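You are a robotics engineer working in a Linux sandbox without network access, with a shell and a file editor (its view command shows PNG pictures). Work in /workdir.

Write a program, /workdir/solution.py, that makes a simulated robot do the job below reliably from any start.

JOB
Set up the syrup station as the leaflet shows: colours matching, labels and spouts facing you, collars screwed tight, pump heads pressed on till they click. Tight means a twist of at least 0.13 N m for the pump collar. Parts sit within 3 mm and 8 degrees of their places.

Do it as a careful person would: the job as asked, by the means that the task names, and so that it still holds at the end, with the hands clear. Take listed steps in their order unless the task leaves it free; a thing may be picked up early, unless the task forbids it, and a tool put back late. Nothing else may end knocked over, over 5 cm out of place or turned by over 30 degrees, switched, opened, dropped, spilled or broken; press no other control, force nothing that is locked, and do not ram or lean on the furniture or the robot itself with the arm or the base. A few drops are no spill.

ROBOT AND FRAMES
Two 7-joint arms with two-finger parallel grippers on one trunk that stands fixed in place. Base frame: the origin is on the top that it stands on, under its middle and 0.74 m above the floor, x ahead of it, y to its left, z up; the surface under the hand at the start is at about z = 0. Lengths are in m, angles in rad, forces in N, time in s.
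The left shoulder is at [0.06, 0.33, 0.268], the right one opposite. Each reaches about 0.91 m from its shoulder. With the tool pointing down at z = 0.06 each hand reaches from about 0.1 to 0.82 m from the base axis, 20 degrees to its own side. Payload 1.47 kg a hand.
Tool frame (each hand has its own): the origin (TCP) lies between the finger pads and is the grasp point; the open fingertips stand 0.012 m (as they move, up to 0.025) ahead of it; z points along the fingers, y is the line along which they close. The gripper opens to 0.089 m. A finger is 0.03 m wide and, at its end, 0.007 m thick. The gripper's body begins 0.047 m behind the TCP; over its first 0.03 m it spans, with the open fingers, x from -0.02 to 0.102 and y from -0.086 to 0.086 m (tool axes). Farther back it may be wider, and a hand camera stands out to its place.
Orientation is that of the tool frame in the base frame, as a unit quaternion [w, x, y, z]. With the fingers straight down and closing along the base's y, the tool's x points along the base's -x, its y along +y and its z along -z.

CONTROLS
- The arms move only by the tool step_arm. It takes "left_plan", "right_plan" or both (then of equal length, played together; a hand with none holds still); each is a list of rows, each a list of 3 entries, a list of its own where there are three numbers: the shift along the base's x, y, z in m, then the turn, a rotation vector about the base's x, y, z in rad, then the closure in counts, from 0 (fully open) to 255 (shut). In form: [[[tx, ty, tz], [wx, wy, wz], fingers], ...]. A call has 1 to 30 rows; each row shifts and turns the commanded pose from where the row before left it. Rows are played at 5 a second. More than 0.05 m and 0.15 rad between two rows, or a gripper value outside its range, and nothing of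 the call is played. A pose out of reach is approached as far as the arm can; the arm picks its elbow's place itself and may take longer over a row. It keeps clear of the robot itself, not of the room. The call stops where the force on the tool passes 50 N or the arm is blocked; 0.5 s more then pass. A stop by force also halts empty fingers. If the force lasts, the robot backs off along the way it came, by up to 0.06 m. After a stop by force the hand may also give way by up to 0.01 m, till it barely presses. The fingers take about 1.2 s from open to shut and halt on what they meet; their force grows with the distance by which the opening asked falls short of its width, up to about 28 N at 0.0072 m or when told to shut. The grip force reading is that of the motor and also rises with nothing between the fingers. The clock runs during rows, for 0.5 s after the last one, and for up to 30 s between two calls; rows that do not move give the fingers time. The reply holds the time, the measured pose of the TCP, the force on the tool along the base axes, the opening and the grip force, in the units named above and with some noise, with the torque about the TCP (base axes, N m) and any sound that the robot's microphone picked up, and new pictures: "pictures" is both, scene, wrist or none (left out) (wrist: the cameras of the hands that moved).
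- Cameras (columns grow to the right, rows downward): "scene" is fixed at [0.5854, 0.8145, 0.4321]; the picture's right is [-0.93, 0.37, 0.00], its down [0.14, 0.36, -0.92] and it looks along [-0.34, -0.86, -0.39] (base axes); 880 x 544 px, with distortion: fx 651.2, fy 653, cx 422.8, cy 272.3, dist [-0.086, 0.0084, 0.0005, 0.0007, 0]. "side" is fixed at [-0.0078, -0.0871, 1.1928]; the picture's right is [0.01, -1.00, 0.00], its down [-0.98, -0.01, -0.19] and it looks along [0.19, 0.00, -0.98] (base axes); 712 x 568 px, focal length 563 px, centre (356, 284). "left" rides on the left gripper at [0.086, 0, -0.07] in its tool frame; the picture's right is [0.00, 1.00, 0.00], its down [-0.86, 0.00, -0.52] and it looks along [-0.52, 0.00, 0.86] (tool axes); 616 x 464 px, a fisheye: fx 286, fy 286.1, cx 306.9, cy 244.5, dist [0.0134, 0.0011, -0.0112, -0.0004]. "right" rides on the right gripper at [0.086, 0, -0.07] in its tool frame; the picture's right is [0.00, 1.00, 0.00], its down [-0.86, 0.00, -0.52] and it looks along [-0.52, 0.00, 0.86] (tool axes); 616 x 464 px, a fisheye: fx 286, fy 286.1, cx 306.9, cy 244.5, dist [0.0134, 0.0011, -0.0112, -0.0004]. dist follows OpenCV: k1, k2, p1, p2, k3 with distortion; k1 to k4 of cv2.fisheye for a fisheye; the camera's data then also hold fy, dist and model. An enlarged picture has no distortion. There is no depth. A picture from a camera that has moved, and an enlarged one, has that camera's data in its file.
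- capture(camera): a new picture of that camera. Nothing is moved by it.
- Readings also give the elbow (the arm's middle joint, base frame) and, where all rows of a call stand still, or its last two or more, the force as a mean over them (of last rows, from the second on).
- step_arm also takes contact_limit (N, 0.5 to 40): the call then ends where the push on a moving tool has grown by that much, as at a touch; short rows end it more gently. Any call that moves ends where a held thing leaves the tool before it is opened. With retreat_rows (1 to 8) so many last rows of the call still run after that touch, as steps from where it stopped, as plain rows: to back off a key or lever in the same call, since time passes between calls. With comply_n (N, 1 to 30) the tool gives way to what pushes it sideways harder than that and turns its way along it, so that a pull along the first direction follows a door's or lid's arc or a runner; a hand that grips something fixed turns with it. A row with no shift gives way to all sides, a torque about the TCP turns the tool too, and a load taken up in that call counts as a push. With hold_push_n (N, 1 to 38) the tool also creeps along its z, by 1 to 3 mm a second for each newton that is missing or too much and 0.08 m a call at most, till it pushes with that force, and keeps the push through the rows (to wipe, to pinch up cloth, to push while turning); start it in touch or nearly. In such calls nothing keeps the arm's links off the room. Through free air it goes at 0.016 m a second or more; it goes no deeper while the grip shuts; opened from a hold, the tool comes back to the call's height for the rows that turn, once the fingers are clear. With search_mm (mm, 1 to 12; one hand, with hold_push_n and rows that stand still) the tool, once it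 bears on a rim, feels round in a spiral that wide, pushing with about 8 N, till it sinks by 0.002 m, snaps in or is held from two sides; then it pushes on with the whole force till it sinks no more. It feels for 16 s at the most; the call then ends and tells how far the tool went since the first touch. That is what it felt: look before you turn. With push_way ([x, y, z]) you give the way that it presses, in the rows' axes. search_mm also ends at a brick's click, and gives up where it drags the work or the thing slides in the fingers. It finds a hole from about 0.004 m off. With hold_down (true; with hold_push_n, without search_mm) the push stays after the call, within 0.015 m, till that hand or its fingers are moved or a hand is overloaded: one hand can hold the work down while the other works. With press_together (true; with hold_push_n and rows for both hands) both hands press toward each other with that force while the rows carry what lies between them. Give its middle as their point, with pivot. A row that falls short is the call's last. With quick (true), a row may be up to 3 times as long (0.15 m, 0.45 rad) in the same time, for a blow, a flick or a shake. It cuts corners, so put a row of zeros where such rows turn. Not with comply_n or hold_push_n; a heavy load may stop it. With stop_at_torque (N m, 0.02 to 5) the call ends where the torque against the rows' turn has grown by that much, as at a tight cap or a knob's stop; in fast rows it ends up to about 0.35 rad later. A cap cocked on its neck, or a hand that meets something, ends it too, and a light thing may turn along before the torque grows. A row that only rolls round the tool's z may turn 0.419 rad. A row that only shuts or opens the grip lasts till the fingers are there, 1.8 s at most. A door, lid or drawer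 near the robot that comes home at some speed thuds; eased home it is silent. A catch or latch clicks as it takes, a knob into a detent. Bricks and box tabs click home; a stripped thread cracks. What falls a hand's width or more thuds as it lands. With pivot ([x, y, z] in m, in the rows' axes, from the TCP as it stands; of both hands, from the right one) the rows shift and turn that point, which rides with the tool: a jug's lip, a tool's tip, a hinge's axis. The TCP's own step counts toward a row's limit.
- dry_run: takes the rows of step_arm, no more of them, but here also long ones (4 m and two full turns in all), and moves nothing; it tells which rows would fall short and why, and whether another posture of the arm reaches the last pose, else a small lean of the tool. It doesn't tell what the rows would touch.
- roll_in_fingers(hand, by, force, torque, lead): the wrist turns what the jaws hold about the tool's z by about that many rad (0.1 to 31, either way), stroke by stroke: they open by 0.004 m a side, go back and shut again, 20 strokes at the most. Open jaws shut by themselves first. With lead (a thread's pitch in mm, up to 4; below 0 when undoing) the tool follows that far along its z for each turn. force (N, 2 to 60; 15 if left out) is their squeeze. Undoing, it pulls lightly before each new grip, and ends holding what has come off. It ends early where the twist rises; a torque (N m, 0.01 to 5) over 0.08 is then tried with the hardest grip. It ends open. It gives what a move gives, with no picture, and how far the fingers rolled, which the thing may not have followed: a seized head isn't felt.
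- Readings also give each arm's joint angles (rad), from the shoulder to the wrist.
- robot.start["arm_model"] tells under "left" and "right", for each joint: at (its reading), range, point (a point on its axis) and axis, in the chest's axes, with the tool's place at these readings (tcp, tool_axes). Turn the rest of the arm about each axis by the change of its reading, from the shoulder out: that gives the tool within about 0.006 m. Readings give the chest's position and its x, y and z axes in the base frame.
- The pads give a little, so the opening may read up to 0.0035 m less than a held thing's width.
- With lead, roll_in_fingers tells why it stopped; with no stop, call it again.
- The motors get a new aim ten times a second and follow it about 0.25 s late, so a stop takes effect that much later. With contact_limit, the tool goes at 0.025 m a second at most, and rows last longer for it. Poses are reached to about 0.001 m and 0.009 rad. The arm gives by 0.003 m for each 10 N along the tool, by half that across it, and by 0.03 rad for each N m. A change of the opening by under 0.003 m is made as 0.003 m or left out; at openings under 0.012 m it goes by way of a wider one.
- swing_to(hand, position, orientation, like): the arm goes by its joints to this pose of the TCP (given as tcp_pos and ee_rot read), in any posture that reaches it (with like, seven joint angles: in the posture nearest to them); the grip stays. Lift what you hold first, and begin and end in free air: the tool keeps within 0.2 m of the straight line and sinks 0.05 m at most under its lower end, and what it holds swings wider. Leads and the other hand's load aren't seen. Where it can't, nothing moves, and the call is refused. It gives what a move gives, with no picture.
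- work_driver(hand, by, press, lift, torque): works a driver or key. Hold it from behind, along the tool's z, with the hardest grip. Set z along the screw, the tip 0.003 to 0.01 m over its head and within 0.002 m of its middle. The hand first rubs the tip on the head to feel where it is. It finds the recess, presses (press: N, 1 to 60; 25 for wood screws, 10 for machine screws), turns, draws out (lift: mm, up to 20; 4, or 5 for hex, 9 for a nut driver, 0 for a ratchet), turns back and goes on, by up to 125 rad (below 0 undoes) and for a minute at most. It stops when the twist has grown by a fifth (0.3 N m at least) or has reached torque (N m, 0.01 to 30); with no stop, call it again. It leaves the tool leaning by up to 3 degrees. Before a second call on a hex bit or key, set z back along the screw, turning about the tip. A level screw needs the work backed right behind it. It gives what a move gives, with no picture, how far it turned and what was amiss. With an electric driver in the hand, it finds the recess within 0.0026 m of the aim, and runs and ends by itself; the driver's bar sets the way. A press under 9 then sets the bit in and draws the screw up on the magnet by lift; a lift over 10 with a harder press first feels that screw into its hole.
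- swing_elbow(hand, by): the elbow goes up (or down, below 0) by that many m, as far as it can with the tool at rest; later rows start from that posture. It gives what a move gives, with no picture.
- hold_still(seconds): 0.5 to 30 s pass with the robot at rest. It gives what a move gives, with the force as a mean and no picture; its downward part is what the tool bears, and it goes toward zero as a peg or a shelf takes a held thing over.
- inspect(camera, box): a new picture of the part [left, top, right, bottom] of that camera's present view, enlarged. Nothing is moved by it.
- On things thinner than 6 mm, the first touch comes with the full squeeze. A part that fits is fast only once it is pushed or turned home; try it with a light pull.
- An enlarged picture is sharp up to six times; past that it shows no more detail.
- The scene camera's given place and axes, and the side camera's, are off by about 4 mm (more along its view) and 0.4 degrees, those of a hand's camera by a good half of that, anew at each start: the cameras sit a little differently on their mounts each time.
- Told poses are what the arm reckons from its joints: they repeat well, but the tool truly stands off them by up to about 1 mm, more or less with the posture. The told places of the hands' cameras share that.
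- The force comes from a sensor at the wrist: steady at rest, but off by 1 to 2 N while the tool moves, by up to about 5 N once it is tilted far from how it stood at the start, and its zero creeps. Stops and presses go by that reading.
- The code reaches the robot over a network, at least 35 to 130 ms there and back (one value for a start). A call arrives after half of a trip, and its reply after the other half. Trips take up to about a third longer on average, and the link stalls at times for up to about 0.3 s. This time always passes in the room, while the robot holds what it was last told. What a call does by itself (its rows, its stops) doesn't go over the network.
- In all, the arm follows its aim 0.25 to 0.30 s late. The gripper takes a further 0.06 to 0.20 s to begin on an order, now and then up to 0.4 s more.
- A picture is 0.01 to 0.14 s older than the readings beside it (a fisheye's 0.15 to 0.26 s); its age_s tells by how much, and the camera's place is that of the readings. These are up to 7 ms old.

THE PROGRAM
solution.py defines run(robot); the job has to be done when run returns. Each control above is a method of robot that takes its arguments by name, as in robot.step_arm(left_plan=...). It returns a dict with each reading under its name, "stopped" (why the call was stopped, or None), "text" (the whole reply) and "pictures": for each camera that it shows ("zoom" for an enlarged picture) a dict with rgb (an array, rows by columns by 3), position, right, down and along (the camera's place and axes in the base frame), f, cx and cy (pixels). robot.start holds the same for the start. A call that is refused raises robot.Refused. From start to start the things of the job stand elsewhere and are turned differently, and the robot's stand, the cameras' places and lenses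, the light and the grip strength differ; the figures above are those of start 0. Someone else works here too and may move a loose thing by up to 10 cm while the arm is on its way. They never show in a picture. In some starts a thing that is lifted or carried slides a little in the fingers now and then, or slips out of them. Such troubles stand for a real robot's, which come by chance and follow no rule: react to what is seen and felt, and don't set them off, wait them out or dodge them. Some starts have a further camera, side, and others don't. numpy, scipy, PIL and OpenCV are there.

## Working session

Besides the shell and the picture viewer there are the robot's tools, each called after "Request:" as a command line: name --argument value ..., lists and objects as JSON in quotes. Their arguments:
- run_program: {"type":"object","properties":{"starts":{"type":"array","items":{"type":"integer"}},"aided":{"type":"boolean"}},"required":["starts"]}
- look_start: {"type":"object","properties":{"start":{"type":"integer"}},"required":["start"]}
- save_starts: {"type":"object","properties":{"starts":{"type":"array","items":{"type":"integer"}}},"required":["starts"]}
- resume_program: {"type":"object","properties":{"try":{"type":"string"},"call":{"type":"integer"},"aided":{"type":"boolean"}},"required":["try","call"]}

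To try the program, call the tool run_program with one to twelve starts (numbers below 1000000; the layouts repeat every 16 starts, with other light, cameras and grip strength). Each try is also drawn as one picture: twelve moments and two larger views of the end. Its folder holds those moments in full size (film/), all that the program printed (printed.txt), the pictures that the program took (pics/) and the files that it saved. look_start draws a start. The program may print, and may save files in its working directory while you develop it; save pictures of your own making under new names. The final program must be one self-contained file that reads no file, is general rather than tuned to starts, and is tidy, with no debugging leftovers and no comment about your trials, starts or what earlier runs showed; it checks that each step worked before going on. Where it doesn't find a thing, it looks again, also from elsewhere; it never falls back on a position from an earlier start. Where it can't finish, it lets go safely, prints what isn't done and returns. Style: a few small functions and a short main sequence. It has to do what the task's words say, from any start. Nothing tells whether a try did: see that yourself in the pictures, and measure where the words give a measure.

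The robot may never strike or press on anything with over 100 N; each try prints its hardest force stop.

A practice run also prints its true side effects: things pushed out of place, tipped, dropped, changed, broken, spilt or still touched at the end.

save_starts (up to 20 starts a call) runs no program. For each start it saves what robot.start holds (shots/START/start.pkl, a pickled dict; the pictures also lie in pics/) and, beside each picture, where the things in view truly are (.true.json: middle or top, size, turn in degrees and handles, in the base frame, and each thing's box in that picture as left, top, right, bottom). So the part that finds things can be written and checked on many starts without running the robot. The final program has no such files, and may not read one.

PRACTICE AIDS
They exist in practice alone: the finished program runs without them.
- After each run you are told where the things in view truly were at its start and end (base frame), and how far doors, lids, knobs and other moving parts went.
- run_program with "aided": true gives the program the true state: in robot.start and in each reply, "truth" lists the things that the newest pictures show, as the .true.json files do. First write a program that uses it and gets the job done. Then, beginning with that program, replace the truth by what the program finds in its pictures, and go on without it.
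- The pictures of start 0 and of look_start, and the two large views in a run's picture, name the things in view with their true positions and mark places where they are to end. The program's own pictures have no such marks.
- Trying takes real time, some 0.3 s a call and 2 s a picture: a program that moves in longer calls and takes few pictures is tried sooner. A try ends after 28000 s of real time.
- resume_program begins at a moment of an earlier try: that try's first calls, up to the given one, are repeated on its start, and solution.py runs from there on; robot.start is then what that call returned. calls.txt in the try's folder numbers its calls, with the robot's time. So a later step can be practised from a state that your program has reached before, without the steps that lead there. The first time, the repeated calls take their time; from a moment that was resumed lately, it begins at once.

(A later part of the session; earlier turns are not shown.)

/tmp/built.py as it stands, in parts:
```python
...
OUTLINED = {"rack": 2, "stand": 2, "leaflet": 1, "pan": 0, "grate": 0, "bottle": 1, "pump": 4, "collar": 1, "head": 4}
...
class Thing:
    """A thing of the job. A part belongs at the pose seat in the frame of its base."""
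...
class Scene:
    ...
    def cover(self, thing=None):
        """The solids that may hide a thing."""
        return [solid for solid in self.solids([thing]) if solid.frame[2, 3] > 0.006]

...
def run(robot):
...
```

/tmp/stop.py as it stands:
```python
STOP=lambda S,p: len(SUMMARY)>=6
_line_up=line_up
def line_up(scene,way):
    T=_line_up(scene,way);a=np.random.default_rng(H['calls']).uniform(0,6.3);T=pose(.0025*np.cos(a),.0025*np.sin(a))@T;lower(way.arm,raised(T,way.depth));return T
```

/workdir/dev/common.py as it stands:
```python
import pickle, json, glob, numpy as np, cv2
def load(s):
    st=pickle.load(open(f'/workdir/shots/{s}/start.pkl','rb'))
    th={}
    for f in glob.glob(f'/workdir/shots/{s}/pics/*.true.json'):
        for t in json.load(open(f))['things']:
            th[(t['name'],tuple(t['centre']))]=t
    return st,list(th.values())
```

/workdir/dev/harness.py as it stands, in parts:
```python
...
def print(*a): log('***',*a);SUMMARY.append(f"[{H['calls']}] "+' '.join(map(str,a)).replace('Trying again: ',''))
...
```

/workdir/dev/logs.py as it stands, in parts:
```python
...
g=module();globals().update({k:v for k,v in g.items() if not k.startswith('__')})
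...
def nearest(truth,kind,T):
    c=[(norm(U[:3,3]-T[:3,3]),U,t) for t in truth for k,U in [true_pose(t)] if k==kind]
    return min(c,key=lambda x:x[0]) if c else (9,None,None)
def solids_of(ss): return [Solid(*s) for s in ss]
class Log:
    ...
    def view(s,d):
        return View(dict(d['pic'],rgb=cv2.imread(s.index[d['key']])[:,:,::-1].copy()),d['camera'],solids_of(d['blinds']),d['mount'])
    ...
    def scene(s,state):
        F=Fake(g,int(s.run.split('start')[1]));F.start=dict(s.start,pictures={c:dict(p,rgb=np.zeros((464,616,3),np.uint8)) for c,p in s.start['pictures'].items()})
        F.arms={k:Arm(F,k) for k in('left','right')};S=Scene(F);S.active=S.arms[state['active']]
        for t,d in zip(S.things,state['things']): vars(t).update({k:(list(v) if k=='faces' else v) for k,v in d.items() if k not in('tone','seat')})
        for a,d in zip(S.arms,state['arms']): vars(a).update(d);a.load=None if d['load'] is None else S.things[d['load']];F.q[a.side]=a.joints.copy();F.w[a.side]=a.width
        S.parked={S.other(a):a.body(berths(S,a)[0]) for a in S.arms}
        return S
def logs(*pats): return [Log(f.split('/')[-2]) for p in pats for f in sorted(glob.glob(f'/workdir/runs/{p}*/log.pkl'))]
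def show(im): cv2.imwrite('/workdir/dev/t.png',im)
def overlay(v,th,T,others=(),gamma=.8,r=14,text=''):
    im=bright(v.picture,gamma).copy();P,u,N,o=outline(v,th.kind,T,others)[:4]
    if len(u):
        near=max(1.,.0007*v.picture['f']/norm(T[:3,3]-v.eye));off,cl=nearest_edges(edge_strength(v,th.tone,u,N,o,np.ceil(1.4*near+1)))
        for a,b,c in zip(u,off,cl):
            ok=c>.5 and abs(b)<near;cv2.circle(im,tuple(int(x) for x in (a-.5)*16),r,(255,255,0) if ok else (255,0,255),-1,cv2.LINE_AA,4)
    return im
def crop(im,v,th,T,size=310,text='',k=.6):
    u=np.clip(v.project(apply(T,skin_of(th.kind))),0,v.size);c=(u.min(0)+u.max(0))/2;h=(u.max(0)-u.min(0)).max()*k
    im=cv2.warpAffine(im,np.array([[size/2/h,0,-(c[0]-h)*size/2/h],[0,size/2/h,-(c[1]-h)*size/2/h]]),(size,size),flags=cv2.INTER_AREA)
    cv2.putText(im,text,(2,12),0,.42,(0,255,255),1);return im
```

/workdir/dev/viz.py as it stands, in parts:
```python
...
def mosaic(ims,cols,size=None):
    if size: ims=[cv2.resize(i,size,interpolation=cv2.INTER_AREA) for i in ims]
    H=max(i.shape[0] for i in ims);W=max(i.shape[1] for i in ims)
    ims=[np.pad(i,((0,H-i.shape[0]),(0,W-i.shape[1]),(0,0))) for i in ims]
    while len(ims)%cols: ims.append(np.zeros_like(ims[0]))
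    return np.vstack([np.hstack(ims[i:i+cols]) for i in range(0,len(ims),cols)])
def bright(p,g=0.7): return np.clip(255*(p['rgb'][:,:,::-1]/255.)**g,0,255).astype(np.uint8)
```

```bash
cd /workdir && cat src/8_*.py src/9_*.py dev/harness.py dev/sim.py dev/build.sh dev/ed.py dev/lg dev/resume.py
```

```text
# ---------------------------------------------------------------- handling

def go_over(scene, thing, way, opening=None):
    """Takes the hand to the top of its way down, and checks that the rest of the way is in reach and clear."""
    if way.cost == np.inf:
        raise Failed(f"there is no room to handle the {thing}")
    arm, tool = way.arm, way.at @ way.grip
    scene.tried.append((arm, tool))
    if opening is not None:
        arm.jaws(opening)
    if not take_turn(scene, arm, way.joints):
        raise Failed(f"there is no way to the {thing}")
    rows = arm.rows_between(arm.aim, raised(tool, way.depth), 0.03) + arm.rows_between(raised(tool, way.depth), tool, 0.03)
    if "every row is in reach" not in scene.robot.dry_run(**{f"{arm.side}_plan": rows})["text"]:
        raise Failed(f"the {arm.side} hand can't get down to the {thing}")
    scene.tried.pop()
    view = photograph(scene, arm)
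    if arm.load:
        measure_load(scene, arm, view)
        if misfit(inverse(arm.grasp), way.grip, 0.008, 0.08):
            raise Failed(f"the {thing} has slid between the jaws")
    review(scene, arm, view)
    scene.tried.append((arm, tool))
    arm.way_out = way


def lower(arm, target, step=0.005):
    if not arm.move(target, step, contact_limit=6):
        raise Failed(f"the {arm.side} hand was stopped on its way down")


def withdraw(arm):
    """Goes back up to free air, the way that the hand came down."""
    way, arm.way_out = arm.way_out, None
    if way:
        arm.move(raised(arm.aim, max((way.at @ way.grip)[2, 3] + way.depth - arm.aim[2, 3], 0)), 0.01)
        arm.move(way.hover, 0.025)


def hold_for(arm):
    """The hold that a hand has on its load."""
    return HOLDS[arm.load.kind] if arm.grasp[2, 2] < 0 else BY_SOCKET


def holding(arm):
    return abs(arm.width - hold_for(arm).width) < min(0.005, 0.6 * hold_for(arm).width)


def reach(scene, thing, way, opening):
    """Brings the jaws to their place on a thing, after a close look at it."""
    arm = way.arm
    go_over(scene, thing, way, opening)
    lower(arm, raised(way.at @ way.grip, way.depth))
    if not locate(scene, arm, photograph(scene, arm), thing, thing.pose, FLAT / 2) or misfit(thing.pose, way.at, 0.012, 0.2):
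        thing.found = thing.placed = False
        raise Failed(f"the {thing} is not where it was")
    lower(arm, raised(thing.pose @ way.grip, way.depth))
    lower(arm, raised(thing.pose @ way.grip, 0.012))
    lower(arm, thing.pose @ way.grip, 0.003)


def grip(arm, thing):
    arm.load, arm.grasp = thing, inverse(arm.aim) @ thing.pose
    hold = hold_for(arm)
    arm.jaws(max(hold.width - 0.012, 0))
    if not holding(arm):
        let_go(arm, hold.opening)
        raise Failed(f"the jaws missed the {thing}")


def let_go(arm, opening):
    arm.load = None
    arm.jaws(opening)


def pick(scene, thing):
    way = way_to_pick(scene, thing, thing.pose)
    reach(scene, thing, way, (HOLDS[thing.kind] if thing.pose[2, 2] > 0 else BY_SOCKET).opening)
    grip(way.arm, thing)
    thing.placed = False


def hand_over(scene, giver):
    """Passes an upside-down part to the other hand, which comes from the opposite side and so has it the right way up."""
    thing, taker = giver.load, scene.other(giver)
    give, take = meeting(scene, giver)
    taker.jaws(HOLDS[thing.kind].opening)
    if not (take_turn(scene, giver, give) and travel(scene, taker, take)):
        raise Failed(f"the hands can't meet to turn the {thing} over")
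    measure_load(scene, giver, photograph(scene, giver))
    ready = taker.aim
    target = min((thing.pose @ grip for _, grip in grips(HOLDS[thing.kind], [0])), key=lambda T: norm(T - ready))
    try:
        lower(taker, target @ pose(z=-0.03))
        lower(taker, target, 0.003)
        grip(taker, thing)
        let_go(giver, BY_SOCKET.release)
    finally:
        taker.move(ready, 0.005)
    scene.active = giver


def set_down(scene, arm):
    """Puts the held part down out of its place."""
    thing, way = arm.load, way_to_set_down(scene, arm)
    go_over(scene, thing, way)
    lower(arm, raised(way.at @ inverse(arm.grasp), way.depth))
    lower(arm, raised(way.at @ inverse(arm.grasp), 0.006))
    arm.move(raised(way.at @ inverse(arm.grasp), -0.002), 0.0015, contact_limit=5)
    let_go(arm, HOLDS[thing.kind].release)


def line_up(scene, way):
    """Lines the held part up over its place, both seen in one picture. Gives the tool pose that seats it."""
    arm, thing = way.arm, way.arm.load
    landmark = scene.rack if thing.kind == "grate" else thing.base
    offset, target = inverse(thing.goal()) @ way.at, way.at @ inverse(arm.grasp)
    for _ in range(3):
        lower(arm, raised(target, way.depth))
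        view = photograph(scene, arm)
        measure_load(scene, arm, view)
        if not locate(scene, arm, view, landmark, landmark.pose, FLAT / 3):
            raise Failed(f"the {landmark} can't be made out under the {thing}")
        target = thing.goal() @ offset @ inverse(arm.grasp)
        if not misfit(raised(target, way.depth), arm.aim, 0.002, 0.03):
            break
    lower(arm, raised(target, way.depth))
    return target


def seat(arm, target):
    """Lowers the held part till the tool is at the target; where it meets a rim, it feels for the way in."""
    kind = arm.load.kind
    lower(arm, raised(target, ENTRY[kind] + 0.005))
    arm.move(raised(target, -0.002 * (kind != "grate")), 0.003 if kind == "pump" else 0.002, contact_limit=6)
    if arm.tool[2, 3] > target[2, 3] + 0.003 or kind == "head":
        arm.play([[[0, 0, 0], [0, 0, 0], arm.closure]], search_mm=5, hold_push_n=14 if kind == "head" else 7, push_way=[0, 0, -1])
        arm.aim = arm.tool
    if arm.tool[2, 3] > target[2, 3] + (-0.001 if kind == "head" else 0.003):
        raise Failed(f"the {arm.load} did not go into its place")


def put(scene, arm):
    """Puts the held part in its place, or else down where it can be taken with a better grip."""
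    thing = arm.load
    way = way_in(scene, arm, thing, inverse(arm.grasp), thing.goal())
    if way.cost > DETOUR + 1:
        return set_down(scene, arm)
    go_over(scene, thing, way)
    seat(arm, line_up(scene, way))
    let_go(arm, HOLDS[thing.kind].release)
    height = thing.pose[2, 3] - thing.goal()[2, 3] if thing.kind == "head" else 0
    thing.pose, thing.placed = raised(thing.goal(), height), True
    thing.faces = FACES[:4 * (thing.kind == "bottle")]
    check(scene, arm, thing)


def check(scene, arm, thing):
    """Makes sure by a picture from above that a part is at its place."""
    withdraw(arm)
    if not locate(scene, arm, photograph(scene, arm), thing, thing.pose, FLAT / 4) or not thing.is_seat(thing.pose):
        thing.found = thing.placed = False
        raise Failed(f"the {thing} does not sit right")


def screw(scene, collar):
    """Screws a collar down till it is tight."""
    way = way_to_work(scene, collar, HOLDS["collar"])
    reach(scene, collar, way, HOLDS["collar"].opening)
    arm, start = way.arm, way.arm.tool[2, 3]
    reply = arm.read(scene.robot.roll_in_fingers(hand=arm.side, by=20, force=15, torque=0.2, lead=3))
    arm.aim = arm.tool
    arm.jaws(HOLDS["collar"].opening)
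    collar.pose = raised(collar.pose, arm.tool[2, 3] - start)
    if "rose to the torque" not in str(reply["stopped"]) or collar.pose[2, 3] > collar.goal()[2, 3] - 0.004:
        raise Failed("a collar is not tight yet")


def press(scene, head):
    """Presses a head with the shut fingertips till it clicks."""
    way = way_to_work(scene, head, ON_TOP)
    reach(scene, head, way, 0)
    arm, clicked = way.arm, False
    arm.settle()
    rest, home = arm.force[2], head.goal()[2, 3] - 0.0095
    while not clicked and arm.force[2] - rest < 42 and arm.aim[2, 3] > home + 0.02:
        reply = arm.play([[[0, 0, -0.001], [0, 0, 0], arm.closure]] * 2)
        arm.aim, clicked = arm.tool if reply["stopped"] else raised(arm.aim, -0.002), "heard" in reply
    low = arm.tool[2, 3] - 0.052
    if not clicked and low > home + 0.002:
        raise Failed(f"the {head} did not click")
    head.pose[2, 3] = home
    check(scene, arm, head)


# ---------------------------------------------------------------- the job

def advance(scene, part):
    """Does the next thing that a part needs: into a hand, the right way up, into its place, tight."""
    find(scene, scene.things)
    if arm := scene.holder(part):
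        (hand_over if hold_for(arm) is BY_SOCKET else put)(scene, arm)
    elif not part.sits():
        pick(scene, part)
    else:
        if part.kind in ("collar", "head"):
            (screw if part.kind == "collar" else press)(scene, part)
        part.done = part.sits()


def regroup(scene):
    """Brings the hands back to free air, and takes note of a part that is no longer between the jaws."""
    for arm in scene.arms:
        withdraw(arm)
        if arm.load and not holding(arm):
            print(f"The {arm.load} has slipped out of the jaws.")
            arm.load.found, arm.load = False, None


def do_step(scene, parts):
    """Does one step of the leaflet. A part that gives trouble is tried again after the others."""
    for _ in range(20 * len(parts)):
        part = min((part for part in parts if not part.done), key=lambda part: (not scene.holder(part), part.setbacks))
        try:
            advance(scene, part)
        except Failed as trouble:
            print(f"Trying again: {trouble}")
            part.setbacks += 1
        regroup(scene)
        if part.done:
            scene.tried.clear()
        if all(part.done for part in parts):
            return
    raise Failed(f"giving up on the {part}")


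def finish(scene):
    """Puts down whatever is still held and takes the hands clear."""
    for arm in scene.arms:
        with suppress(Failed):
            if arm.load:
                set_down(scene, arm)
        withdraw(arm)
    for arm in (scene.active, scene.other(scene.active)):
        with suppress(Failed):
            park(scene, arm)


def run(robot):
    scene = Scene(robot)
    try:
        for arm in scene.arms:
            arm.move(raised(arm.tool, max(VIEW_HEIGHT - arm.tool[2, 3], 0)))
        find(scene, [scene.rack])
        for arm in (scene.active, scene.other(scene.active)):
            calibrate(scene, arm)
        for parts in scene.steps:
            do_step(scene, parts)
    except Failed as trouble:
        print(f"Stopped: {trouble}")
    finish(scene)
    left = [str(part) for parts in scene.steps for part in parts if not part.done]
    print("Not done: " + ", ".join(left) if left else "The syrup station is set up.")


# ======================================================== DEV HARNESS
import pickle, time, hashlib, traceback, base64, sys
np.set_printoptions(precision=1, suppress=True, linewidth=200)
KIND={'syrup rack':'rack','pump stand':'stand','leaflet':'leaflet','drip pan':'pan','drip grate':'grate','syrup pump':'pump','pump collar':'collar','pump head':'head'}
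H=dict(calls=0,time=0,truth=[],fits=[],states={},scene=None,events=[])
def true_pose(t):
    k=KIND.get(t['name'],'bottle');T=pose(*t['centre'][:2],t['foot_top_z'][0],np.radians(t['yaw']+90))
    if k=='head': T=T@pose(0.0225)
    if k=='pump': T=T@pose(z=0.088)
    return k,T
_print=print;LOG=open('log.txt','w');SUMMARY=[]
def log(*a): _print(f"[{H['calls']} {H['time']:.0f}s]",*a,file=LOG,flush=True)
def print(*a): log('***',*a);SUMMARY.append(f"[{H['calls']}] "+' '.join(map(str,a)).replace('Trying again: ',''))
def off_truth(thing,T):
    c=[(norm(U[:3,3]-T[:3,3]),U,t) for t in H['truth'] for k,U in [true_pose(t)] if k==thing.kind]
    if not c: return 'no truth'
    d,U,t=min(c,key=lambda x:x[0]);n=SYMMETRY.get(thing.kind,1);a=(heading(T)-heading(U)+np.pi/n)%(2*np.pi/n)-np.pi/n
    return f"err {(T-U)[:3,3]*1e3} "+(f"{np.degrees(a):.1f}deg " if n<12 else '')+(f"tilt {t['tilt']}" if t['tilt'] else '')+(' !!' if d>.003 and thing.kind!='leaflet' else '')
class Proxy:
    def __init__(s,r,start): s._r=r;s.start=start;s.Refused=r.Refused
    def __getattr__(s,name):
        f=getattr(s._r,name)
        def call(**k):
            H['calls']+=1
            try: r=f(**k)
            except s._r.Refused as e: H['calls']-=1;log('REFUSED',name,str(e)[:200],np.array(k.get('like',0))*10,np.array(k.get('position',0))*1e3);raise
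            H['time']=r.get('time',H['time'])
            if 'search_mm' in k: log('SEARCH',[x for x in r['text'].split('\n') if not x.startswith(('left_','right_','chest','time'))],[np.array(r[a+'_contact_force']) for a in('left','right') if a+'_plan' in k])
            if name=='capture' and 'truth' in r: H['truth']=r['truth']
            if r.get('stopped') or 'heard' in r or 'out of reach' in r['text'] or name=='dry_run' and 'every row' not in r['text']:
                log(name,'stopped:',str(r.get('stopped')).replace('the force on the tool changed by as much as was asked','touch').split(';')[0],'heard:',r.get('heard'),[np.array(r[a+'_contact_force']) for a in('left','right') if a+'_plan' in k and a+'_contact_force' in r],r['text'][:300] if name=='dry_run' or 'out of reach' in r['text'] else '')
            return r
        return call
def flat_solids(ss): return [(s.low,s.high,s.radius,s.at,s.profile) for s in ss]
def flat_view(v): return dict(pic={k:x for k,x in v.picture.items() if k!='rgb'},key=hashlib.md5(np.ascontiguousarray(v.picture['rgb']).tobytes()).hexdigest(),camera=v.camera,mount=v.mount,blinds=flat_solids(v.blinds))
_fit=fit
def fit(views,thing,start,freedom,others=(),pivot=None,slop=np.zeros(6)):
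    r=_fit(views,thing,start,freedom,others,pivot,slop);who=[sys._getframe(i).f_code.co_name for i in range(1,7)]
    H['fits'].append(dict(call=H['calls'],who=who,kind=thing.kind,colour=thing.colour,placed=thing.placed,views=[flat_view(v) for v in views],start=start,freedom=freedom,others=flat_solids(others),pivot=pivot,slop=slop,result=r,truth=H['truth']))
    H['last']=r
    return r
_photograph=photograph
def photograph(scene,arm):
    v=_photograph(scene,arm);H['events'].append(dict(call=H['calls'],view=flat_view(v),truth=H['truth'],who=sys._getframe(1).f_code.co_name,state=state_of(scene)));return v
_match=match
def match(*a,**k):
    H['match']=_match(*a,**k);return H['match']
_locate=locate
def locate(scene,arm,view,thing,T,*a,**k):
    ok=_locate(scene,arm,view,thing,T,*a,**k);U,share=H['match'][:2]
    log(' ',sys._getframe(1).f_code.co_name,'locate',arm.side[0],thing,'ok' if ok else 'NO',f'{share:.2f} at',U[:3,3]*1e3,'moved',(U-T)[:3,3]*1e3,off_truth(thing,U));return ok
_measure_load=measure_load
def measure_load(scene,arm,view,*a,**k):
    G=arm.grasp
    try: return _measure_load(scene,arm,view,*a,**k)
    finally:
        U=arm.load.pose;log('  load',arm.load,' '.join('%.2f'%f['result'][1] for f in H['fits'] if f['call']==H['calls'] and 'measure_load' in f['who'][:3]),'shift',(arm.grasp-G)[:3,3]*1e3,'turn',np.degrees(Rotation.from_matrix(arm.grasp[:3,:3]@G[:3,:3].T).as_rotvec()),'width %.1f'%(arm.width*1e3),off_truth(arm.load,U))
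def traced(name,before=None,after=None):
    f=globals()[name]
    def g(*a,**k):
        if before: log(name,before(*a,**k))
        t=time.process_time();r=f(*a,**k)
        if after: log(name,'->',after(r,*a,**k),'cpu %.1f'%(time.process_time()-t))
        return r
    globals()[name]=g
def way_text(w):
    if w.cost==np.inf: return 'NONE'
    T=w.at@w.grip;return f"{w.arm.side[0]} c{w.cost:.1f} pitch{np.degrees(np.arccos(min(1,-T[2,2]))):.0f} sw{w.joints[2]:.1f} sh{norm(w.hover[:2,3]-T[:2,3])*100:.0f} at {T[:3,3]*1e3}"
def state_of(S):
    ix=lambda t:None if t is None else S.things.index(t)
    return dict(things=[{k:(list(v) if k=='faces' else v.copy() if isinstance(v,np.ndarray) else v) for k,v in vars(t).items() if k not in('base',)} for t in S.things],active=S.arms.index(S.active),
                arms=[dict(load=ix(a.load),**{k:getattr(a,k) for k in('closure','grasp','aim','mount','mount_error','tool','joints','width')}) for a in S.arms])
_advance=advance
def advance(scene,part):
    H['scene']=scene;H['states'][H['calls']]=state_of(scene);log('==== advance',part,scene.things.index(part),'cpu %.0f'%time.process_time())
    if STOP and STOP(scene,part): raise KeyboardInterrupt
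    return _advance(scene,part)
traced('go_over',lambda S,t,w,*a,**k:f'{t} {way_text(w)}')
traced('choose_view',None,lambda r,S,*a,**k:f'{S.active.side} {S.active.tool[:3,3]*1e3} yaw {np.degrees(heading(S.active.tool)):.0f}')
traced('calibrate',None,lambda r,S,a:f"{a.side} share {H['last'][1]:.2f} mount {a.mount_error[:3,3]*1e3} {Rotation.from_matrix(a.mount_error[:3,:3]).as_rotvec()*1e3} rack {off_truth(S.rack,S.rack.pose)}")
traced('read_label',None,lambda r,S,a,v,b:f"{b} faces {len(b.faces)} found {b.found} "+(str([round(np.degrees(heading(inverse(true_pose(t)[1])@b.pose))) for t in H['truth'] if 'bottle' in t['name'] and norm(np.array(t['centre'][:2])-b.pose[:2,3])<.02]) if not b.faces else ''))
traced('grip',None,lambda r,a,t:f'width {a.width*1e3:.1f}')
traced('seat',None,lambda r,a,T:f"tool-target {(a.tool-T)[:3,3]*1e3} force {a.force}")
STOP=None;RESUME=None
_run=run
def run(robot):
    start=robot.start
    if RESUME:
        saved=pickle.loads(base64.b64decode(RESUME));start=dict(saved['start'],**{k:v for k,v in robot.start.items() if k!='pictures'});H['calls']=saved['call']
    P=Proxy(robot,start);H['truth']=start.get('truth',[])
    keep={k:v for k,v in start.items() if k!='pictures'};keep['pictures']={c:dict(p,rgb=np.zeros_like(p['rgb'])[:,:,:0]) for c,p in start['pictures'].items() if c in('left','right')}
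    try:
        if not RESUME: return _run(P)
        S=Scene(P);st=saved['state'];S.active=S.arms[st['active']]
        for t,d in zip(S.things,st['things']): vars(t).update({k:v for k,v in d.items() if k not in('tone','seat')})
        for a,d in zip(S.arms,st['arms']): vars(a).update(d);a.load=None if d['load'] is None else S.things[d['load']]
        S.parked={S.other(a):a.body(berths(S,a)[0]) for a in S.arms}
        try:
            for parts in S.steps: do_step(S,parts)
        except Failed as e: print('Stopped:',e)
        finish(S);print('left',[str(p) for ps in S.steps for p in ps if not p.done])
    except KeyboardInterrupt: log('stop asked')
    except Exception: print(traceback.format_exc()[-1200:])
    finally:
        pickle.dump(dict(fits=H['fits'],events=H['events'],states=H['states'],start=keep),open('log.pkl','wb'));log('end cpu %.0f'%time.process_time());_print(' | '.join(SUMMARY)[-700:])
"""offline end-to-end run: kinematic fake + vision stubbed by truth. usage: sim.py verbose layouts..."""
from fake import *
import time,builtins
np.set_printoptions(precision=2,suppress=True,linewidth=200)
g=module();G=type('G',(),{})();vars(G).update(g);globals().update({k:v for k,v in g.items() if not k.startswith('__')})
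LAY=pickle.load(open('/workdir/dev/layouts.pkl','rb'))
class World(Fake):
    def __init__(s,n,lay=None):
        super().__init__(g,n);s.items=[[k,c,T.copy()] for k,c,T in lay or LAY[n]];s.held={};s.widths={};s.clock=0
        cs=iter(COLOURS)
        for it in s.items:
            if it[0]=='head': it[1]=next(cs)
    def tool(s,n): return s.arms[n].forward(s.q[n][None])[0][0]
    def reply(s,**k):
        for n,(it,grasp) in s.held.items(): it[2]=s.tool(n)@grasp
        return super().reply(**k)
    def swing_to(s,hand,position,orientation,like):
        s.clock+=2+np.abs(np.array(like)-s.q[hand]).max();return super().swing_to(hand,position,orientation,like)
    def step_arm(s,**k):
        if 'search_mm' in k:
            n=[n for n in s.arms if n+'_plan' in k][0];k={n+'_plan':[[[0,0,-.003],[0,0,0],k[n+'_plan'][0][2]]]}
        super().step_arm(**k);extra={}
        for n in s.arms:
            if n+'_plan' not in k: continue
            rows=k[n+'_plan'];s.clock+=.8+sum(max(.2,norm(r[0])/.025*('contact_limit' in k)) for r in rows);T=s.tool(n)
            if n in s.held:
                it=s.held[n][0];w=s.widths[n]
                if s.w[n]>w:
                    del s.held[n];hs=np.array(dict(grate=[0,.014],pump=[.1,.132],collar=[0,.127],head=[0,.163]).get(it[0],[0,.01]))
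                    if not s.held: it[2][2,3]=hs[np.abs(hs-it[2][2,3]).argmin()]
                else: s.w[n]=w
            elif not np.any(rows[0][0]) and not np.any(rows[0][1]):
                tip=apply(T,np.array([[0,0,.018]]));d,it=min(((gap(apply(inverse(it[2]),tip),SHAPES[it[0]])[0],it) for it in s.items if it[0] in HOLDS),key=lambda x:x[0])
                w=BY_SOCKET.width if it[0]=='head' and apply(inverse(it[2]),tip)[0,2]<.012 else HOLDS[it[0]].width
                if d<.008 and s.w[n]<w: s.held[n]=it,inverse(T)@it[2];s.w[n]=s.widths[n]=w
            elif s.w[n]<.002 and rows[0][0][2]<0:
                for it in s.items:
                    if it[0]=='head' and norm(it[2][:2,3]-T[:2,3])<.01 and T[2,3]-.052<it[2][2,3]:
                        it[2][2,3]=max(T[2,3]-.052,.1595);extra=dict(heard='snap') if it[2][2,3]<.1596 else {}
        return s.reply(**extra)
    def roll_in_fingers(s,hand,**k):
        T=s.tool(hand);s.clock+=60;it=min((it for it in s.items if it[0]=='collar'),key=lambda it:norm(it[2][:3,3]-T[:3,3]));d=it[2][2,3]-.121;it[2][2,3]-=d
        s.step_arm(**{hand+'_plan':[[[0,0,-d],[0,0,0],100]]});return s.reply(stopped='the twist at the wrist rose to the torque asked for')
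    def inspect(s,camera,box): return dict(pictures={'zoom':s.capture(camera)['pictures'][camera]})
W=None
def candidates(thing): return [it[2] for it in W.items if it[0]==thing.kind and it[1]==thing.colour]
def fit(views,thing,start,freedom,others=(),pivot=None,slop=None):
    n=SYMMETRY.get(thing.kind,1)*(30 if SYMMETRY.get(thing.kind)==12 else 1)
    for T in candidates(thing):
        if norm(T[:3,3]-start[:3,3])<max(3*freedom[0],.005) and T[2,2]*start[2,2]>=0 and (thing.placed or views[-1].shows(apply(T,skin_of(thing.kind)),others).mean()>.1):
            T=min((T@pose(yaw=y) for y in np.arange(n)*2*np.pi/n),key=lambda U:norm(U-start))
            if not misfit(T,start,1,.5): return T,.9,np.eye(4)
    return start,0.,np.eye(4)
def spots(view,thing,others): return [(1,pose(*T[:2,3],0,heading(T)+(np.pi/2 if thing.kind=='bottle' else 0))) for T in candidates(thing) if norm(T[:3,3]-view.eye)<.66 and view.shows(apply(T,skin_of(thing.kind)),others).mean()>.6]
def label_contrast(view,face): return float(any(it[0]=='bottle' and not misfit(it[2],face,.02,.3) for it in W.items))
g.update(fit=fit,spots=spots,label_contrast=label_contrast)
def desc(w):
    if w.cost==np.inf: return 'NONE'
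    T=w.at@w.grip;return f"{w.arm.side[0]} c{w.cost:.1f} p{np.degrees(np.arccos(min(1,-T[2,2]))):.0f} sw{w.joints[2]:.1f} sh{norm(w.hover[:2,3]-T[:2,3])*100:.0f} {T[:2,3]}"
OUT=[]
def go_over(S,t,w,*a):
    if VERB or w.cost>4.5: OUT.append(f'{t}: {desc(w)}')
    return G.go_over(S,t,w,*a)
def travel(S,a,q):
    ok=G.travel(S,a,q)
    if not ok and VERB: OUT.append(f'no travel {a.side} {a.joints} -> {q}')
    return ok
g['travel']=travel;g['go_over']=go_over;g['print']=lambda *a:OUT.append(' '.join(map(str,a)).replace('Trying again','!'))
def play(n,lay=None):
    global W;W=World(n,lay);t0=time.time();OUT.clear();g['viewpoints'].cache_clear()
    try: g['run'](W)
    finally: print(f'{n} cpu {time.time()-t0:.0f} calls {W.calls} sim {W.clock:.0f}',*OUT[:None if VERB else 8],sep='\n   ' if VERB else ' | ',flush=True)
VERB=0
if __name__=='__main__':
    VERB=int(sys.argv[1])
    for n in sys.argv[2:]: play(int(n))
#!/bin/sh
cd /workdir && cat src/[0-9]*.py "$@" > solution.py && python -c "import ast;ast.parse(open('solution.py').read())" && wc -l solution.py
def sub(f,a,b):
    f='/workdir/src/'+[x for x in __import__('os').listdir('/workdir/src') if x.startswith(str(f))][0] if isinstance(f,int) else f
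    s=open(f).read();assert s.count(a)==1,(f,a,s.count(a));open(f,'w').write(s.replace(a,b))
def between(f,a,b,new):
    f='/workdir/src/'+[x for x in __import__('os').listdir('/workdir/src') if x.startswith(str(f))][0] if isinstance(f,int) else f
    s=open(f).read();i=s.index(a);j=s.index(b,i+1) if b else len(s);open(f,'w').write(s[:i]+new+s[j:])
#!/bin/sh
# usage: lg RUN FROM TO [width]
grep -v read_label /workdir/runs/$1/log.txt | awk -F'[[ ]' -v a=$2 -v b=$3 '$2>=a && $2<=b' | sed -e 's/ cpu [0-9.]*$//' -e 's/heard: None//' -e 's/array//g' -e 's/step_arm stopped: stopped//' -e 's/  */ /g' | cut -c1-${4:-170}
"""usage: resume.py RUN CALL  -> /tmp/resume.py (append after harness)"""
import sys,pickle,base64
d=pickle.load(open(f'/workdir/runs/{sys.argv[1]}/log.pkl','rb'));c=int(sys.argv[2])
open('/tmp/resume.py','w').write('RESUME=%r\n'%base64.b64encode(pickle.dumps(dict(start=d['start'],call=c,state=d['states'][c]))))
```

View /workdir/start0/pics/000_scene.png

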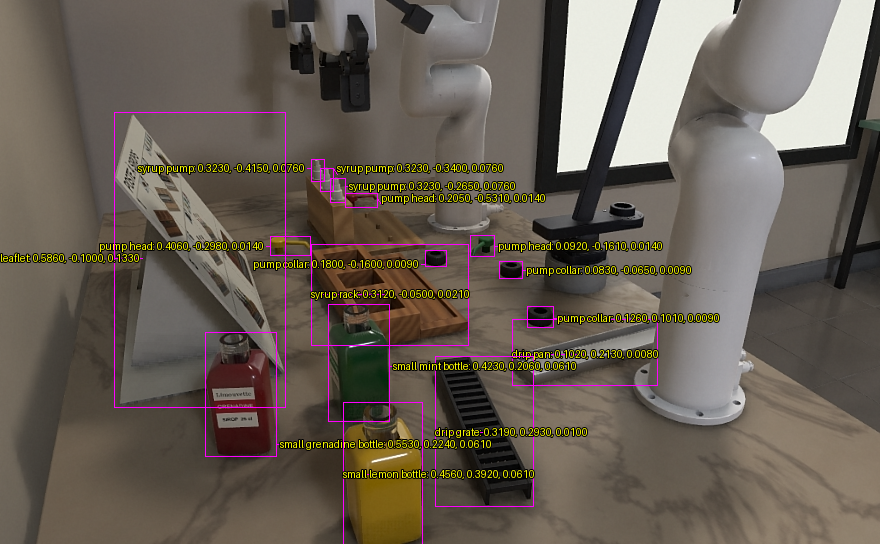

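```bash
cd /workdir && cat dev/logs.py dev/bench.py && tail -n 30 runs/019_start4/log.txt | cut -c1-200 && ls runs/019_start4 runs/019_start4/film
```

```text
"""offline access to what the harness logged"""
import sys,os,hashlib;sys.path.insert(0,'/workdir/dev')
from fake import *
from viz import mosaic,bright,plane,cv2
g=module();globals().update({k:v for k,v in g.items() if not k.startswith('__')})
np.set_printoptions(precision=1,suppress=True,linewidth=200)
KIND={'syrup rack':'rack','pump stand':'stand','leaflet':'leaflet','drip pan':'pan','drip grate':'grate','syrup pump':'pump','pump collar':'collar','pump head':'head'}
def true_pose(t):
    k=KIND.get(t['name'],'bottle');T=pose(*t['centre'][:2],t['foot_top_z'][0],np.radians(t['yaw']+90))
    if k=='head': T=T@pose(0.0225)
    if k=='pump': T=T@pose(z=0.088)
    return k,T
def nearest(truth,kind,T):
    c=[(norm(U[:3,3]-T[:3,3]),U,t) for t in truth for k,U in [true_pose(t)] if k==kind]
    return min(c,key=lambda x:x[0]) if c else (9,None,None)
def solids_of(ss): return [Solid(*s) for s in ss]
class Log:
    def __init__(s,run):
        s.run=run;s.dir=f'/workdir/runs/{run}';s.__dict__.update(pickle.load(open(s.dir+'/log.pkl','rb')))
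        try: s.index=pickle.load(open(s.dir+'/index.pkl','rb'))
        except Exception:
            s.index={hashlib.md5(np.ascontiguousarray(cv2.imread(f)[:,:,::-1]).tobytes()).hexdigest():f for f in glob.glob(s.dir+'/pics/*.png')}
            pickle.dump(s.index,open(s.dir+'/index.pkl','wb'))
    def view(s,d):
        return View(dict(d['pic'],rgb=cv2.imread(s.index[d['key']])[:,:,::-1].copy()),d['camera'],solids_of(d['blinds']),d['mount'])
    def case(s,f):
        th=Thing(f['kind'],colour=f['colour']);th.placed=f['placed'];th.pose=f['result'][0]
        return [s.view(v) for v in f['views']],th,solids_of(f['others'])
    def scene(s,state):
        F=Fake(g,int(s.run.split('start')[1]));F.start=dict(s.start,pictures={c:dict(p,rgb=np.zeros((464,616,3),np.uint8)) for c,p in s.start['pictures'].items()})
        F.arms={k:Arm(F,k) for k in('left','right')};S=Scene(F);S.active=S.arms[state['active']]
        for t,d in zip(S.things,state['things']): vars(t).update({k:(list(v) if k=='faces' else v) for k,v in d.items() if k not in('tone','seat')})
        for a,d in zip(S.arms,state['arms']): vars(a).update(d);a.load=None if d['load'] is None else S.things[d['load']];F.q[a.side]=a.joints.copy();F.w[a.side]=a.width
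        S.parked={S.other(a):a.body(berths(S,a)[0]) for a in S.arms}
        return S
def logs(*pats): return [Log(f.split('/')[-2]) for p in pats for f in sorted(glob.glob(f'/workdir/runs/{p}*/log.pkl'))]
def show(im): cv2.imwrite('/workdir/dev/t.png',im)
def overlay(v,th,T,others=(),gamma=.8,r=14,text=''):
    im=bright(v.picture,gamma).copy();P,u,N,o=outline(v,th.kind,T,others)[:4]
    if len(u):
        near=max(1.,.0007*v.picture['f']/norm(T[:3,3]-v.eye));off,cl=nearest_edges(edge_strength(v,th.tone,u,N,o,np.ceil(1.4*near+1)))
        for a,b,c in zip(u,off,cl):
            ok=c>.5 and abs(b)<near;cv2.circle(im,tuple(int(x) for x in (a-.5)*16),r,(255,255,0) if ok else (255,0,255),-1,cv2.LINE_AA,4)
    return im
def crop(im,v,th,T,size=310,text='',k=.6):
    u=np.clip(v.project(apply(T,skin_of(th.kind))),0,v.size);c=(u.min(0)+u.max(0))/2;h=(u.max(0)-u.min(0)).max()*k
    im=cv2.warpAffine(im,np.array([[size/2/h,0,-(c[0]-h)*size/2/h],[0,size/2/h,-(c[1]-h)*size/2/h]]),(size,size),flags=cv2.INTER_AREA)
    cv2.putText(im,text,(2,12),0,.42,(0,255,255),1);return im
"""benchmark of fit() on saved zooms (014 surveys + harness logs) against truth. usage: bench.py kinds [n pictures] [logs...]"""
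import sys;sys.path.insert(0,'/workdir/dev')
from logs import *
def survey_samples(kinds):
    for f in sorted(glob.glob('/workdir/runs/014*/survey.pkl')):
        n=int(f.split('start')[1].split('/')[0]);d=pickle.load(open(f,'rb'));F=Fake(g,n);F.start=d['start'];S=Scene(F)
        ths=[]
        for t in d['truth']:
            k,T=true_pose(t);th=Thing(k,colour={'gren':'red','mint':'green','lemo':'yellow'}.get(t['name'][6:10]) if k=='bottle' else 'red' if k=='head' else None);th.pose=T;th.tilt=t['tilt'];ths.append(th)
        def zview(rec,pic,fix=np.eye(4)):
            for a,q,T in zip(S.arms,rec['joints'],rec['tools']): a.joints,a.tool=q,T
            a=S.arms[rec['side']=='right'];a.width=rec['width'];M=camera_pose(rec['pic'])
            return View(pic,M@fix@inverse(M)@camera_pose(pic),TRUNK+a.hand()[:-2]+S.partner(a),M@fix)
        cal=f'/workdir/runs/cal{n}.pkl'
        if not os.path.exists(cal):
            rack=[t for t in ths if t.kind=='rack'][0];oth=[s for t in ths if t is not rack for s in t.solids()]
            pickle.dump({side:fit([zview(r,r['zooms'][0][2]) for r in d['log'] if r['side']==side and r['tag']=='cal' and r['zooms']],rack,rack.pose,FLAT,oth,slop=MOUNT_SLOP)[2] for side in('left','right')},open(cal,'wb'))
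        fix=pickle.load(open(cal,'rb'))
        for r in d['log']:
            for k,T,z in r['zooms']:
                if k not in kinds: continue
                th=min([t for t in ths if t.kind==k],key=lambda t:norm(t.pose[:3,3]-T[:3,3]));v=zview(r,z,fix[r['side']]);T=th.pose
                if k=='head':
                    u=v.project(apply(th.pose,np.array([[[0,0,.02]]])));th.tone=th.colour=max(COLOURS,key=lambda c:sample(v.tone(c),u)[0,0])
                    if th.tilt: T=T@pose(z=.027,roll=np.pi)
                yield f's{n}',th,T,v,[s for t in ths if t is not th for s in t.solids() if s.frame[2,3]>.006]
def log_samples(kinds,pats,who):
    for L in logs(*pats):
        seen=set()
        for f in L.fits:
            if f['kind'] in kinds and 'locate' in f['who'] and any(w in f['who'] for w in who) and f['call'] not in seen:
                d,T,t=nearest(f['truth'],f['kind'],f['result'][0])
                if d<.015 and not t['tilt']:
                    seen.add(f['call']);vs,th,oth=L.case(f);yield f"{L.run.replace('_start','/')}:{f['call']}",th,T,vs[0],oth
def bench(samples,m=0,reps=3,spread=.010,freedom=None):
    R={};ims={};rng=np.random.default_rng(1)
    for name,th,T1,v,oth in samples:
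        for _ in range(reps):
            T0=T1@pose(*rng.uniform(-spread,spread,2),0,rng.uniform(-10*spread,10*spread))
            T,q,_=fit([v],th,T0,FLAT if freedom is None else freedom,oth);e=(T-T1)[:2,3]*1e3;n=SYMMETRY.get(th.kind,1);a=np.degrees(heading(inverse(T1)@T))*(n<12)
            R.setdefault(th.kind,[]).append([*e,norm(e),abs(a),q]);ims.setdefault(th.kind,{})
            if norm(e)>ims[th.kind].get(name+str(id(v)),(0,))[0]: ims[th.kind][name+str(id(v))]=(norm(e),f'{name} {norm(e):.1f} {q:.2f}',v,th,T,oth)
    out=[];np.set_printoptions(precision=2)
    for k,r in R.items():
        r=np.array(r);print(k,len(r),'err',np.percentile(r[:,2],[50,90,97,100]),'yaw',np.percentile(r[:,3],[50,90,100]),'share',np.percentile(r[:,4],[0,10,50]),flush=True)
        for e,txt,v,th,T,oth in sorted(ims[k].values(),key=lambda x:-x[0])[:m]: out.append(crop(overlay(v,th,T,oth,.6),v,th,T,300,txt))
    if out: show(mosaic(out,min(len(out),4)))
if __name__=='__main__':
    kinds=sys.argv[1].split(',');bench(list(survey_samples(kinds))+list(log_samples(kinds,sys.argv[3:],['scan'])),int(sys.argv[2]))
[512 813s] read_label -> yellow bottle faces 0 found True [-31] cpu 0.0
[512 813s] go_over yellow bottle r c1.1 pitch0 sw0.0 sh0 at [ 41.1 179.4  87.1]
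[526 840s]   review locate r yellow bottle ok 0.55 at [ 43.1 178.5   0. ] moved [ 2.  -0.9  0. ] err [0.1 0.5 0. ] -30.1deg 
[530 848s]   reach locate r yellow bottle ok 0.52 at [ 44.1 179.4   0. ] moved [1.  0.9 0. ] err [1.1 1.4 0. ] -30.0deg 
[535 855s] *** Trying again: the jaws missed the yellow bottle
[537 858s] ==== advance red bottle 3 cpu 97
[537 858s] go_over red bottle r c2.4 pitch40 sw0.0 sh0 at [228.5 435.5  91.8]
[548 878s]   reach locate r red bottle ok 0.60 at [225.1 444.8   0. ] moved [-0.   1.5  0. ] err [-0.9  2.8  0. ] -5.1deg 
[552 883s] grip -> width 57.6 cpu 0.0
[554 887s] ==== advance red bottle 3 cpu 99
[554 887s] go_over red bottle r c0.5 pitch40 sw0.0 sh0 at [355.4  34.9 101.8]
[560 892s]   load red bottle 0.68 0.71 0.73 0.72 0.65 0.22 0.57 shift [ 0.8 -0.9  2.8] turn [-0.  -0.1 -0.1] width 57.3 err [-4.   0.9 -0.5] -1.9deg  !!
[564 898s]   load red bottle 0.67 0.67 0.65 0.67 0.65 0.42 0.42 shift [0.1 0.2 0.2] turn [-0. -0.  0.] width 57.3 err [-3.7  0.  -0.8] -1.9deg  !!
[564 898s]   line_up locate r rack ok 0.42 at [310.7 -53.6   0. ] moved [-1.4 -0.2  0. ] err [-1.3 -0.6  0. ] 0.1deg 
[568 907s] step_arm stopped: stopped in row 20 (right hand): touch heard: None [array([ 2.4, -1. , -3.3])] 
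[568 907s] seat -> tool-target [-0.2  0.8 -0.5] force [ 2.4 -1.  -3.3] cpu 0.0
[574 913s]   check locate r red bottle ok 0.82 at [345.6  34.7  10. ] moved [-0.4  0.3  0. ] err [-1.4 -0.3 -0. ] -0.7deg 
[574 913s] ==== advance red bottle 3 cpu 100
[577 914s] read_label -> red bottle faces 3 found True  cpu 0.0
[578 919s] choose_view -> right [ 260.3 -180.   360.6] yaw 135 cpu 1.4
[581 920s] read_label -> red bottle faces 0 found True [-1] cpu 0.0
[581 920s] ==== advance green bottle 4 cpu 101
[581 920s] ==== advance yellow bottle 5 cpu 101
[581 920s] go_over yellow bottle r c0.4 pitch0 sw0.0 sh0 at [ 44.  179.6  87.2]
[587 925s]   review locate r yellow bottle ok 0.55 at [ 43.  178.4   0. ] moved [-0.7 -0.9 -0.1] err [ 0.  -0.6  0. ] -28.9deg 
[591 933s]   reach locate r yellow bottle ok 0.52 at [ 43.9 179.3   0. ] moved [0.9 0.9 0. ] err [0.9 0.3 0. ] -29.2deg 
[596 940s] *** Trying again: the jaws missed the yellow bottle
[598 944s] ==== advance yellow bottle 5 cpu 102
[598 944s] stop asked
[598 944s] end cpu 102
runs/019_start4:
calls.txt
film
film.png
log.pkl
log.txt
pics
printed.txt
solution.py

runs/019_start4/film:
00_0s.png
01_43s.png
02_68s.png
03_114s.png
04_166s.png
05_239s.png
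06_298s.png
07_416s.png
08_575s.png
09_752s.png
10_836s.png
11_944s.png
```

```bash
cd /workdir && echo 'STOP=None' > /tmp/stop.py && cat > dev/t_load.py <<'EOF'
"""replay measure_load on logged cases. usage: t_load.py kinds npics logs..."""
import sys;sys.path.insert(0,'/workdir/dev')
from logs import *
def cases(kinds,pats):
    for L in logs(*pats):
        seen=set()
        for f in L.fits:
            if f['kind'] in kinds and 'measure_load' in f['who'][:3] and f['call'] not in seen:
                seen.add(f['call']);ev=[e for e in L.events if e['call']<=f['call']][-1]
                yield L,f,ev
def replay(L,f,ev):
    S=L.scene(ev['state']);arm=[a for a in S.arms if a.load and a.load.kind==f['kind']][0];v=L.view(f['views'][0])
    g['enlarge']=lambda *a:v;shares=[];F=fit
    def fit2(*a,**k):
        r=F(*a,**k);shares.append(r[1]);return r
    g['fit']=fit2;G=arm.grasp.copy()
    if not hasattr(arm,'plain') or arm.plain is None: arm.plain=G
    try: g['measure_load'](S,arm,v);ok=True
    except g['Failed']: ok=False
    g['fit']=F
    return S,arm,v,G,shares,ok
if __name__=='__main__':
    out=[]
    for L,f,ev in cases(sys.argv[1].split(','),sys.argv[3:]):
        S,arm,v,G,shares,ok=replay(L,f,ev);th=arm.load;d,T,t=nearest(f['truth'],th.kind,th.pose)
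        name=f"{L.run.replace('_start','/')}:{f['call']}"
        print(name,th,'' if ok else 'FAIL',' '.join('%.2f'%s for s in shares),'shift',(arm.grasp-G)[:3,3]*1e3,'turn',np.degrees(Rotation.from_matrix(arm.grasp[:3,:3]@G[:3,:3].T).as_rotvec()),*(('err',(th.pose-T)[:3,3]*1e3,'tilt',t['tilt']) if d<.05 else ()))
        out.append(crop(overlay(v,th,th.pose,S.cover(th),.6),v,th,th.pose,int(__import__('os').environ.get('SZ',380)),name))
    n=int(sys.argv[2])
    if n: show(mosaic(out[::max(1,len(out)//n)][:n],min(n,4)))
EOF
export OMP_NUM_THREADS=1 OPENBLAS_NUM_THREADS=1; cat dev/fake.py | head -30; python dev/t_load.py pump 0 018 019
```

```text
"""Kinematic stand-in for the robot, for testing planning logic offline."""
import sys,glob,pickle,numpy as np
sys.path.insert(0,'/workdir/dev')
from common import load
from scipy.spatial.transform import Rotation
def module(*extra):
    g={};src=''.join(open(f).read() for f in sorted(glob.glob('/workdir/src/[0-9]*.py'))+list(extra))
    open('/tmp/built.py','w').write(src)
    exec(compile(src,'/tmp/built.py','exec'),g);return g
class Fake:
    class Refused(Exception): pass
    def __init__(s,g,n,things=None):
        s.g=g;st,th=load(n%16);s.things=things or th;s.start=dict(st,truth=s.things)
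        s.arms={k:g['Arm'](s,k) for k in('left','right')};s.q={k:a.joints.copy() for k,a in s.arms.items()};s.w={'left':.0888,'right':.0888};s.calls=0;s.path=0
    def reply(s,**k):
        r=dict(stopped=None,text='',truth=s.things,pictures={},time=0.);s.calls+=1
        for n,a in s.arms.items():
            T=a.forward(s.q[n][None])[0][0]
            r[n+'_tcp_pos']=T[:3,3];r[n+'_ee_rot']=np.roll(Rotation.from_matrix(T[:3,:3]).as_quat(),1);r[n+'_joint angles']=s.q[n].copy();r[n+'_gripper_width']=s.w[n];r[n+'_contact_force']=[0,0,0]
        return dict(r,**k)
    def hold_still(s,seconds): return s.reply()
    def swing_to(s,hand,position,orientation,like):
        s.path+=np.abs(np.array(like)-s.q[hand]).max();s.q[hand]=np.array(like);return s.reply()
    def dry_run(s,**k): return dict(text='every row is in reach')
    def step_arm(s,**k):
        for n,a in s.arms.items():
            if n+'_plan' not in k: continue
            T=a.forward(s.q[n][None])[0][0]
            for d,w,c in k[n+'_plan']:
                T[:3,3]+=d;T[:3,:3]=Rotation.from_rotvec(w).as_matrix()@T[:3,:3];s.w[n]=.0888*(1-c/255)
018/14:409 pump  0.52 0.52 0.41 0.41 0.44 0.42 0.59 shift [-0.6 -0.6 -0.2] turn [-0. -0.  0.] err [0.  0.8 0.4] tilt 0
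018/14:414 pump  0.53 0.53 0.36 0.36 0.51 0.44 0.58 shift [-0.1 -0.4  0.2] turn [-0.  -0.1  0. ] err [-0.7  0.7 -0.1] tilt 0
018/14:449 pump  0.52 0.52 0.53 0.41 0.49 0.41 0.48 shift [-0.  -0.5  0.6] turn [-0.  -0.1  0. ] err [0.4 1.1 0.3] tilt 0
018/14:454 pump  0.53 0.53 0.53 0.39 0.47 0.47 0.59 shift [-0.1 -0.6  0.1] turn [-0. -0. -0.] err [-0.4  1.3  0.3] tilt 0
018/14:489 pump  0.52 0.52 0.54 0.42 0.55 0.43 0.59 shift [-0.4 -0.2  0.3] turn [-0.  -0.1  0. ] err [0.3 0.9 0.5] tilt 0
018/3:333 pump  0.52 0.52 0.43 0.43 0.59 0.47 0.55 shift [ 0.  -0.7  0.2] turn [-0. -0.  0.] err [-0.6  1.   0.6] tilt 0
018/3:338 pump  0.55 0.55 0.44 0.43 0.58 0.45 0.60 shift [-0.1 -0.6  0.2] turn [-0.  -0.1 -0. ] err [0.3 0.8 0.5] tilt 0
018/3:378 pump  0.63 0.63 0.65 0.46 0.58 0.43 0.52 shift [-0.3 -0.1  0.2] turn [ 0.  -0.1  0. ] err [-0.3  0.4  0.5] tilt 0
018/3:413 pump  0.54 0.56 0.55 0.40 0.52 0.42 0.49 shift [ 0.4 -0.1  0.8] turn [-0.  -0.1  0. ] err [-0.5  0.7 -0.2] tilt 0
018/3:418 pump  0.54 0.54 0.54 0.50 0.55 0.43 0.51 shift [-0.   0.  -0.2] turn [0. 0. 0.] err [-0.9 -0.5 -0.2] tilt 1
019/0:307 pump  0.57 0.57 0.49 0.45 0.57 0.47 0.73 shift [-9.3 -0.5 -1.9] turn [ -0.  -37.1  -0. ] err [-4.2  9.5  3.1] tilt 0
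```

```bash
cd /workdir && export OMP_NUM_THREADS=1 OPENBLAS_NUM_THREADS=1; cat > /tmp/p.py <<'EOF'
import sys;sys.path.insert(0,'/workdir/dev')
from t_load import *
C=list(cases(['pump'],['018','019']));out=[]
OUTLINED['pump']=6
for i in (1,6,10):
    L,f,ev=C[i];v=L.view(f['views'][0]);th=Thing('pump');T=f['start']
    im=bright(v.picture,.6)
    out.append(crop(im,v,th,T,520,'',.55))
for i in (1,6,10):
    L,f,ev=C[i];v=L.view(f['views'][0]);th=Thing('pump');T=f['start']
    out.append(crop(overlay(v,th,T,solids_of(f['others']),.6,12),v,th,T,520,'',.55))
show(mosaic(out,3))
EOF
python /tmp/p.py
```

```text
(no output)
```

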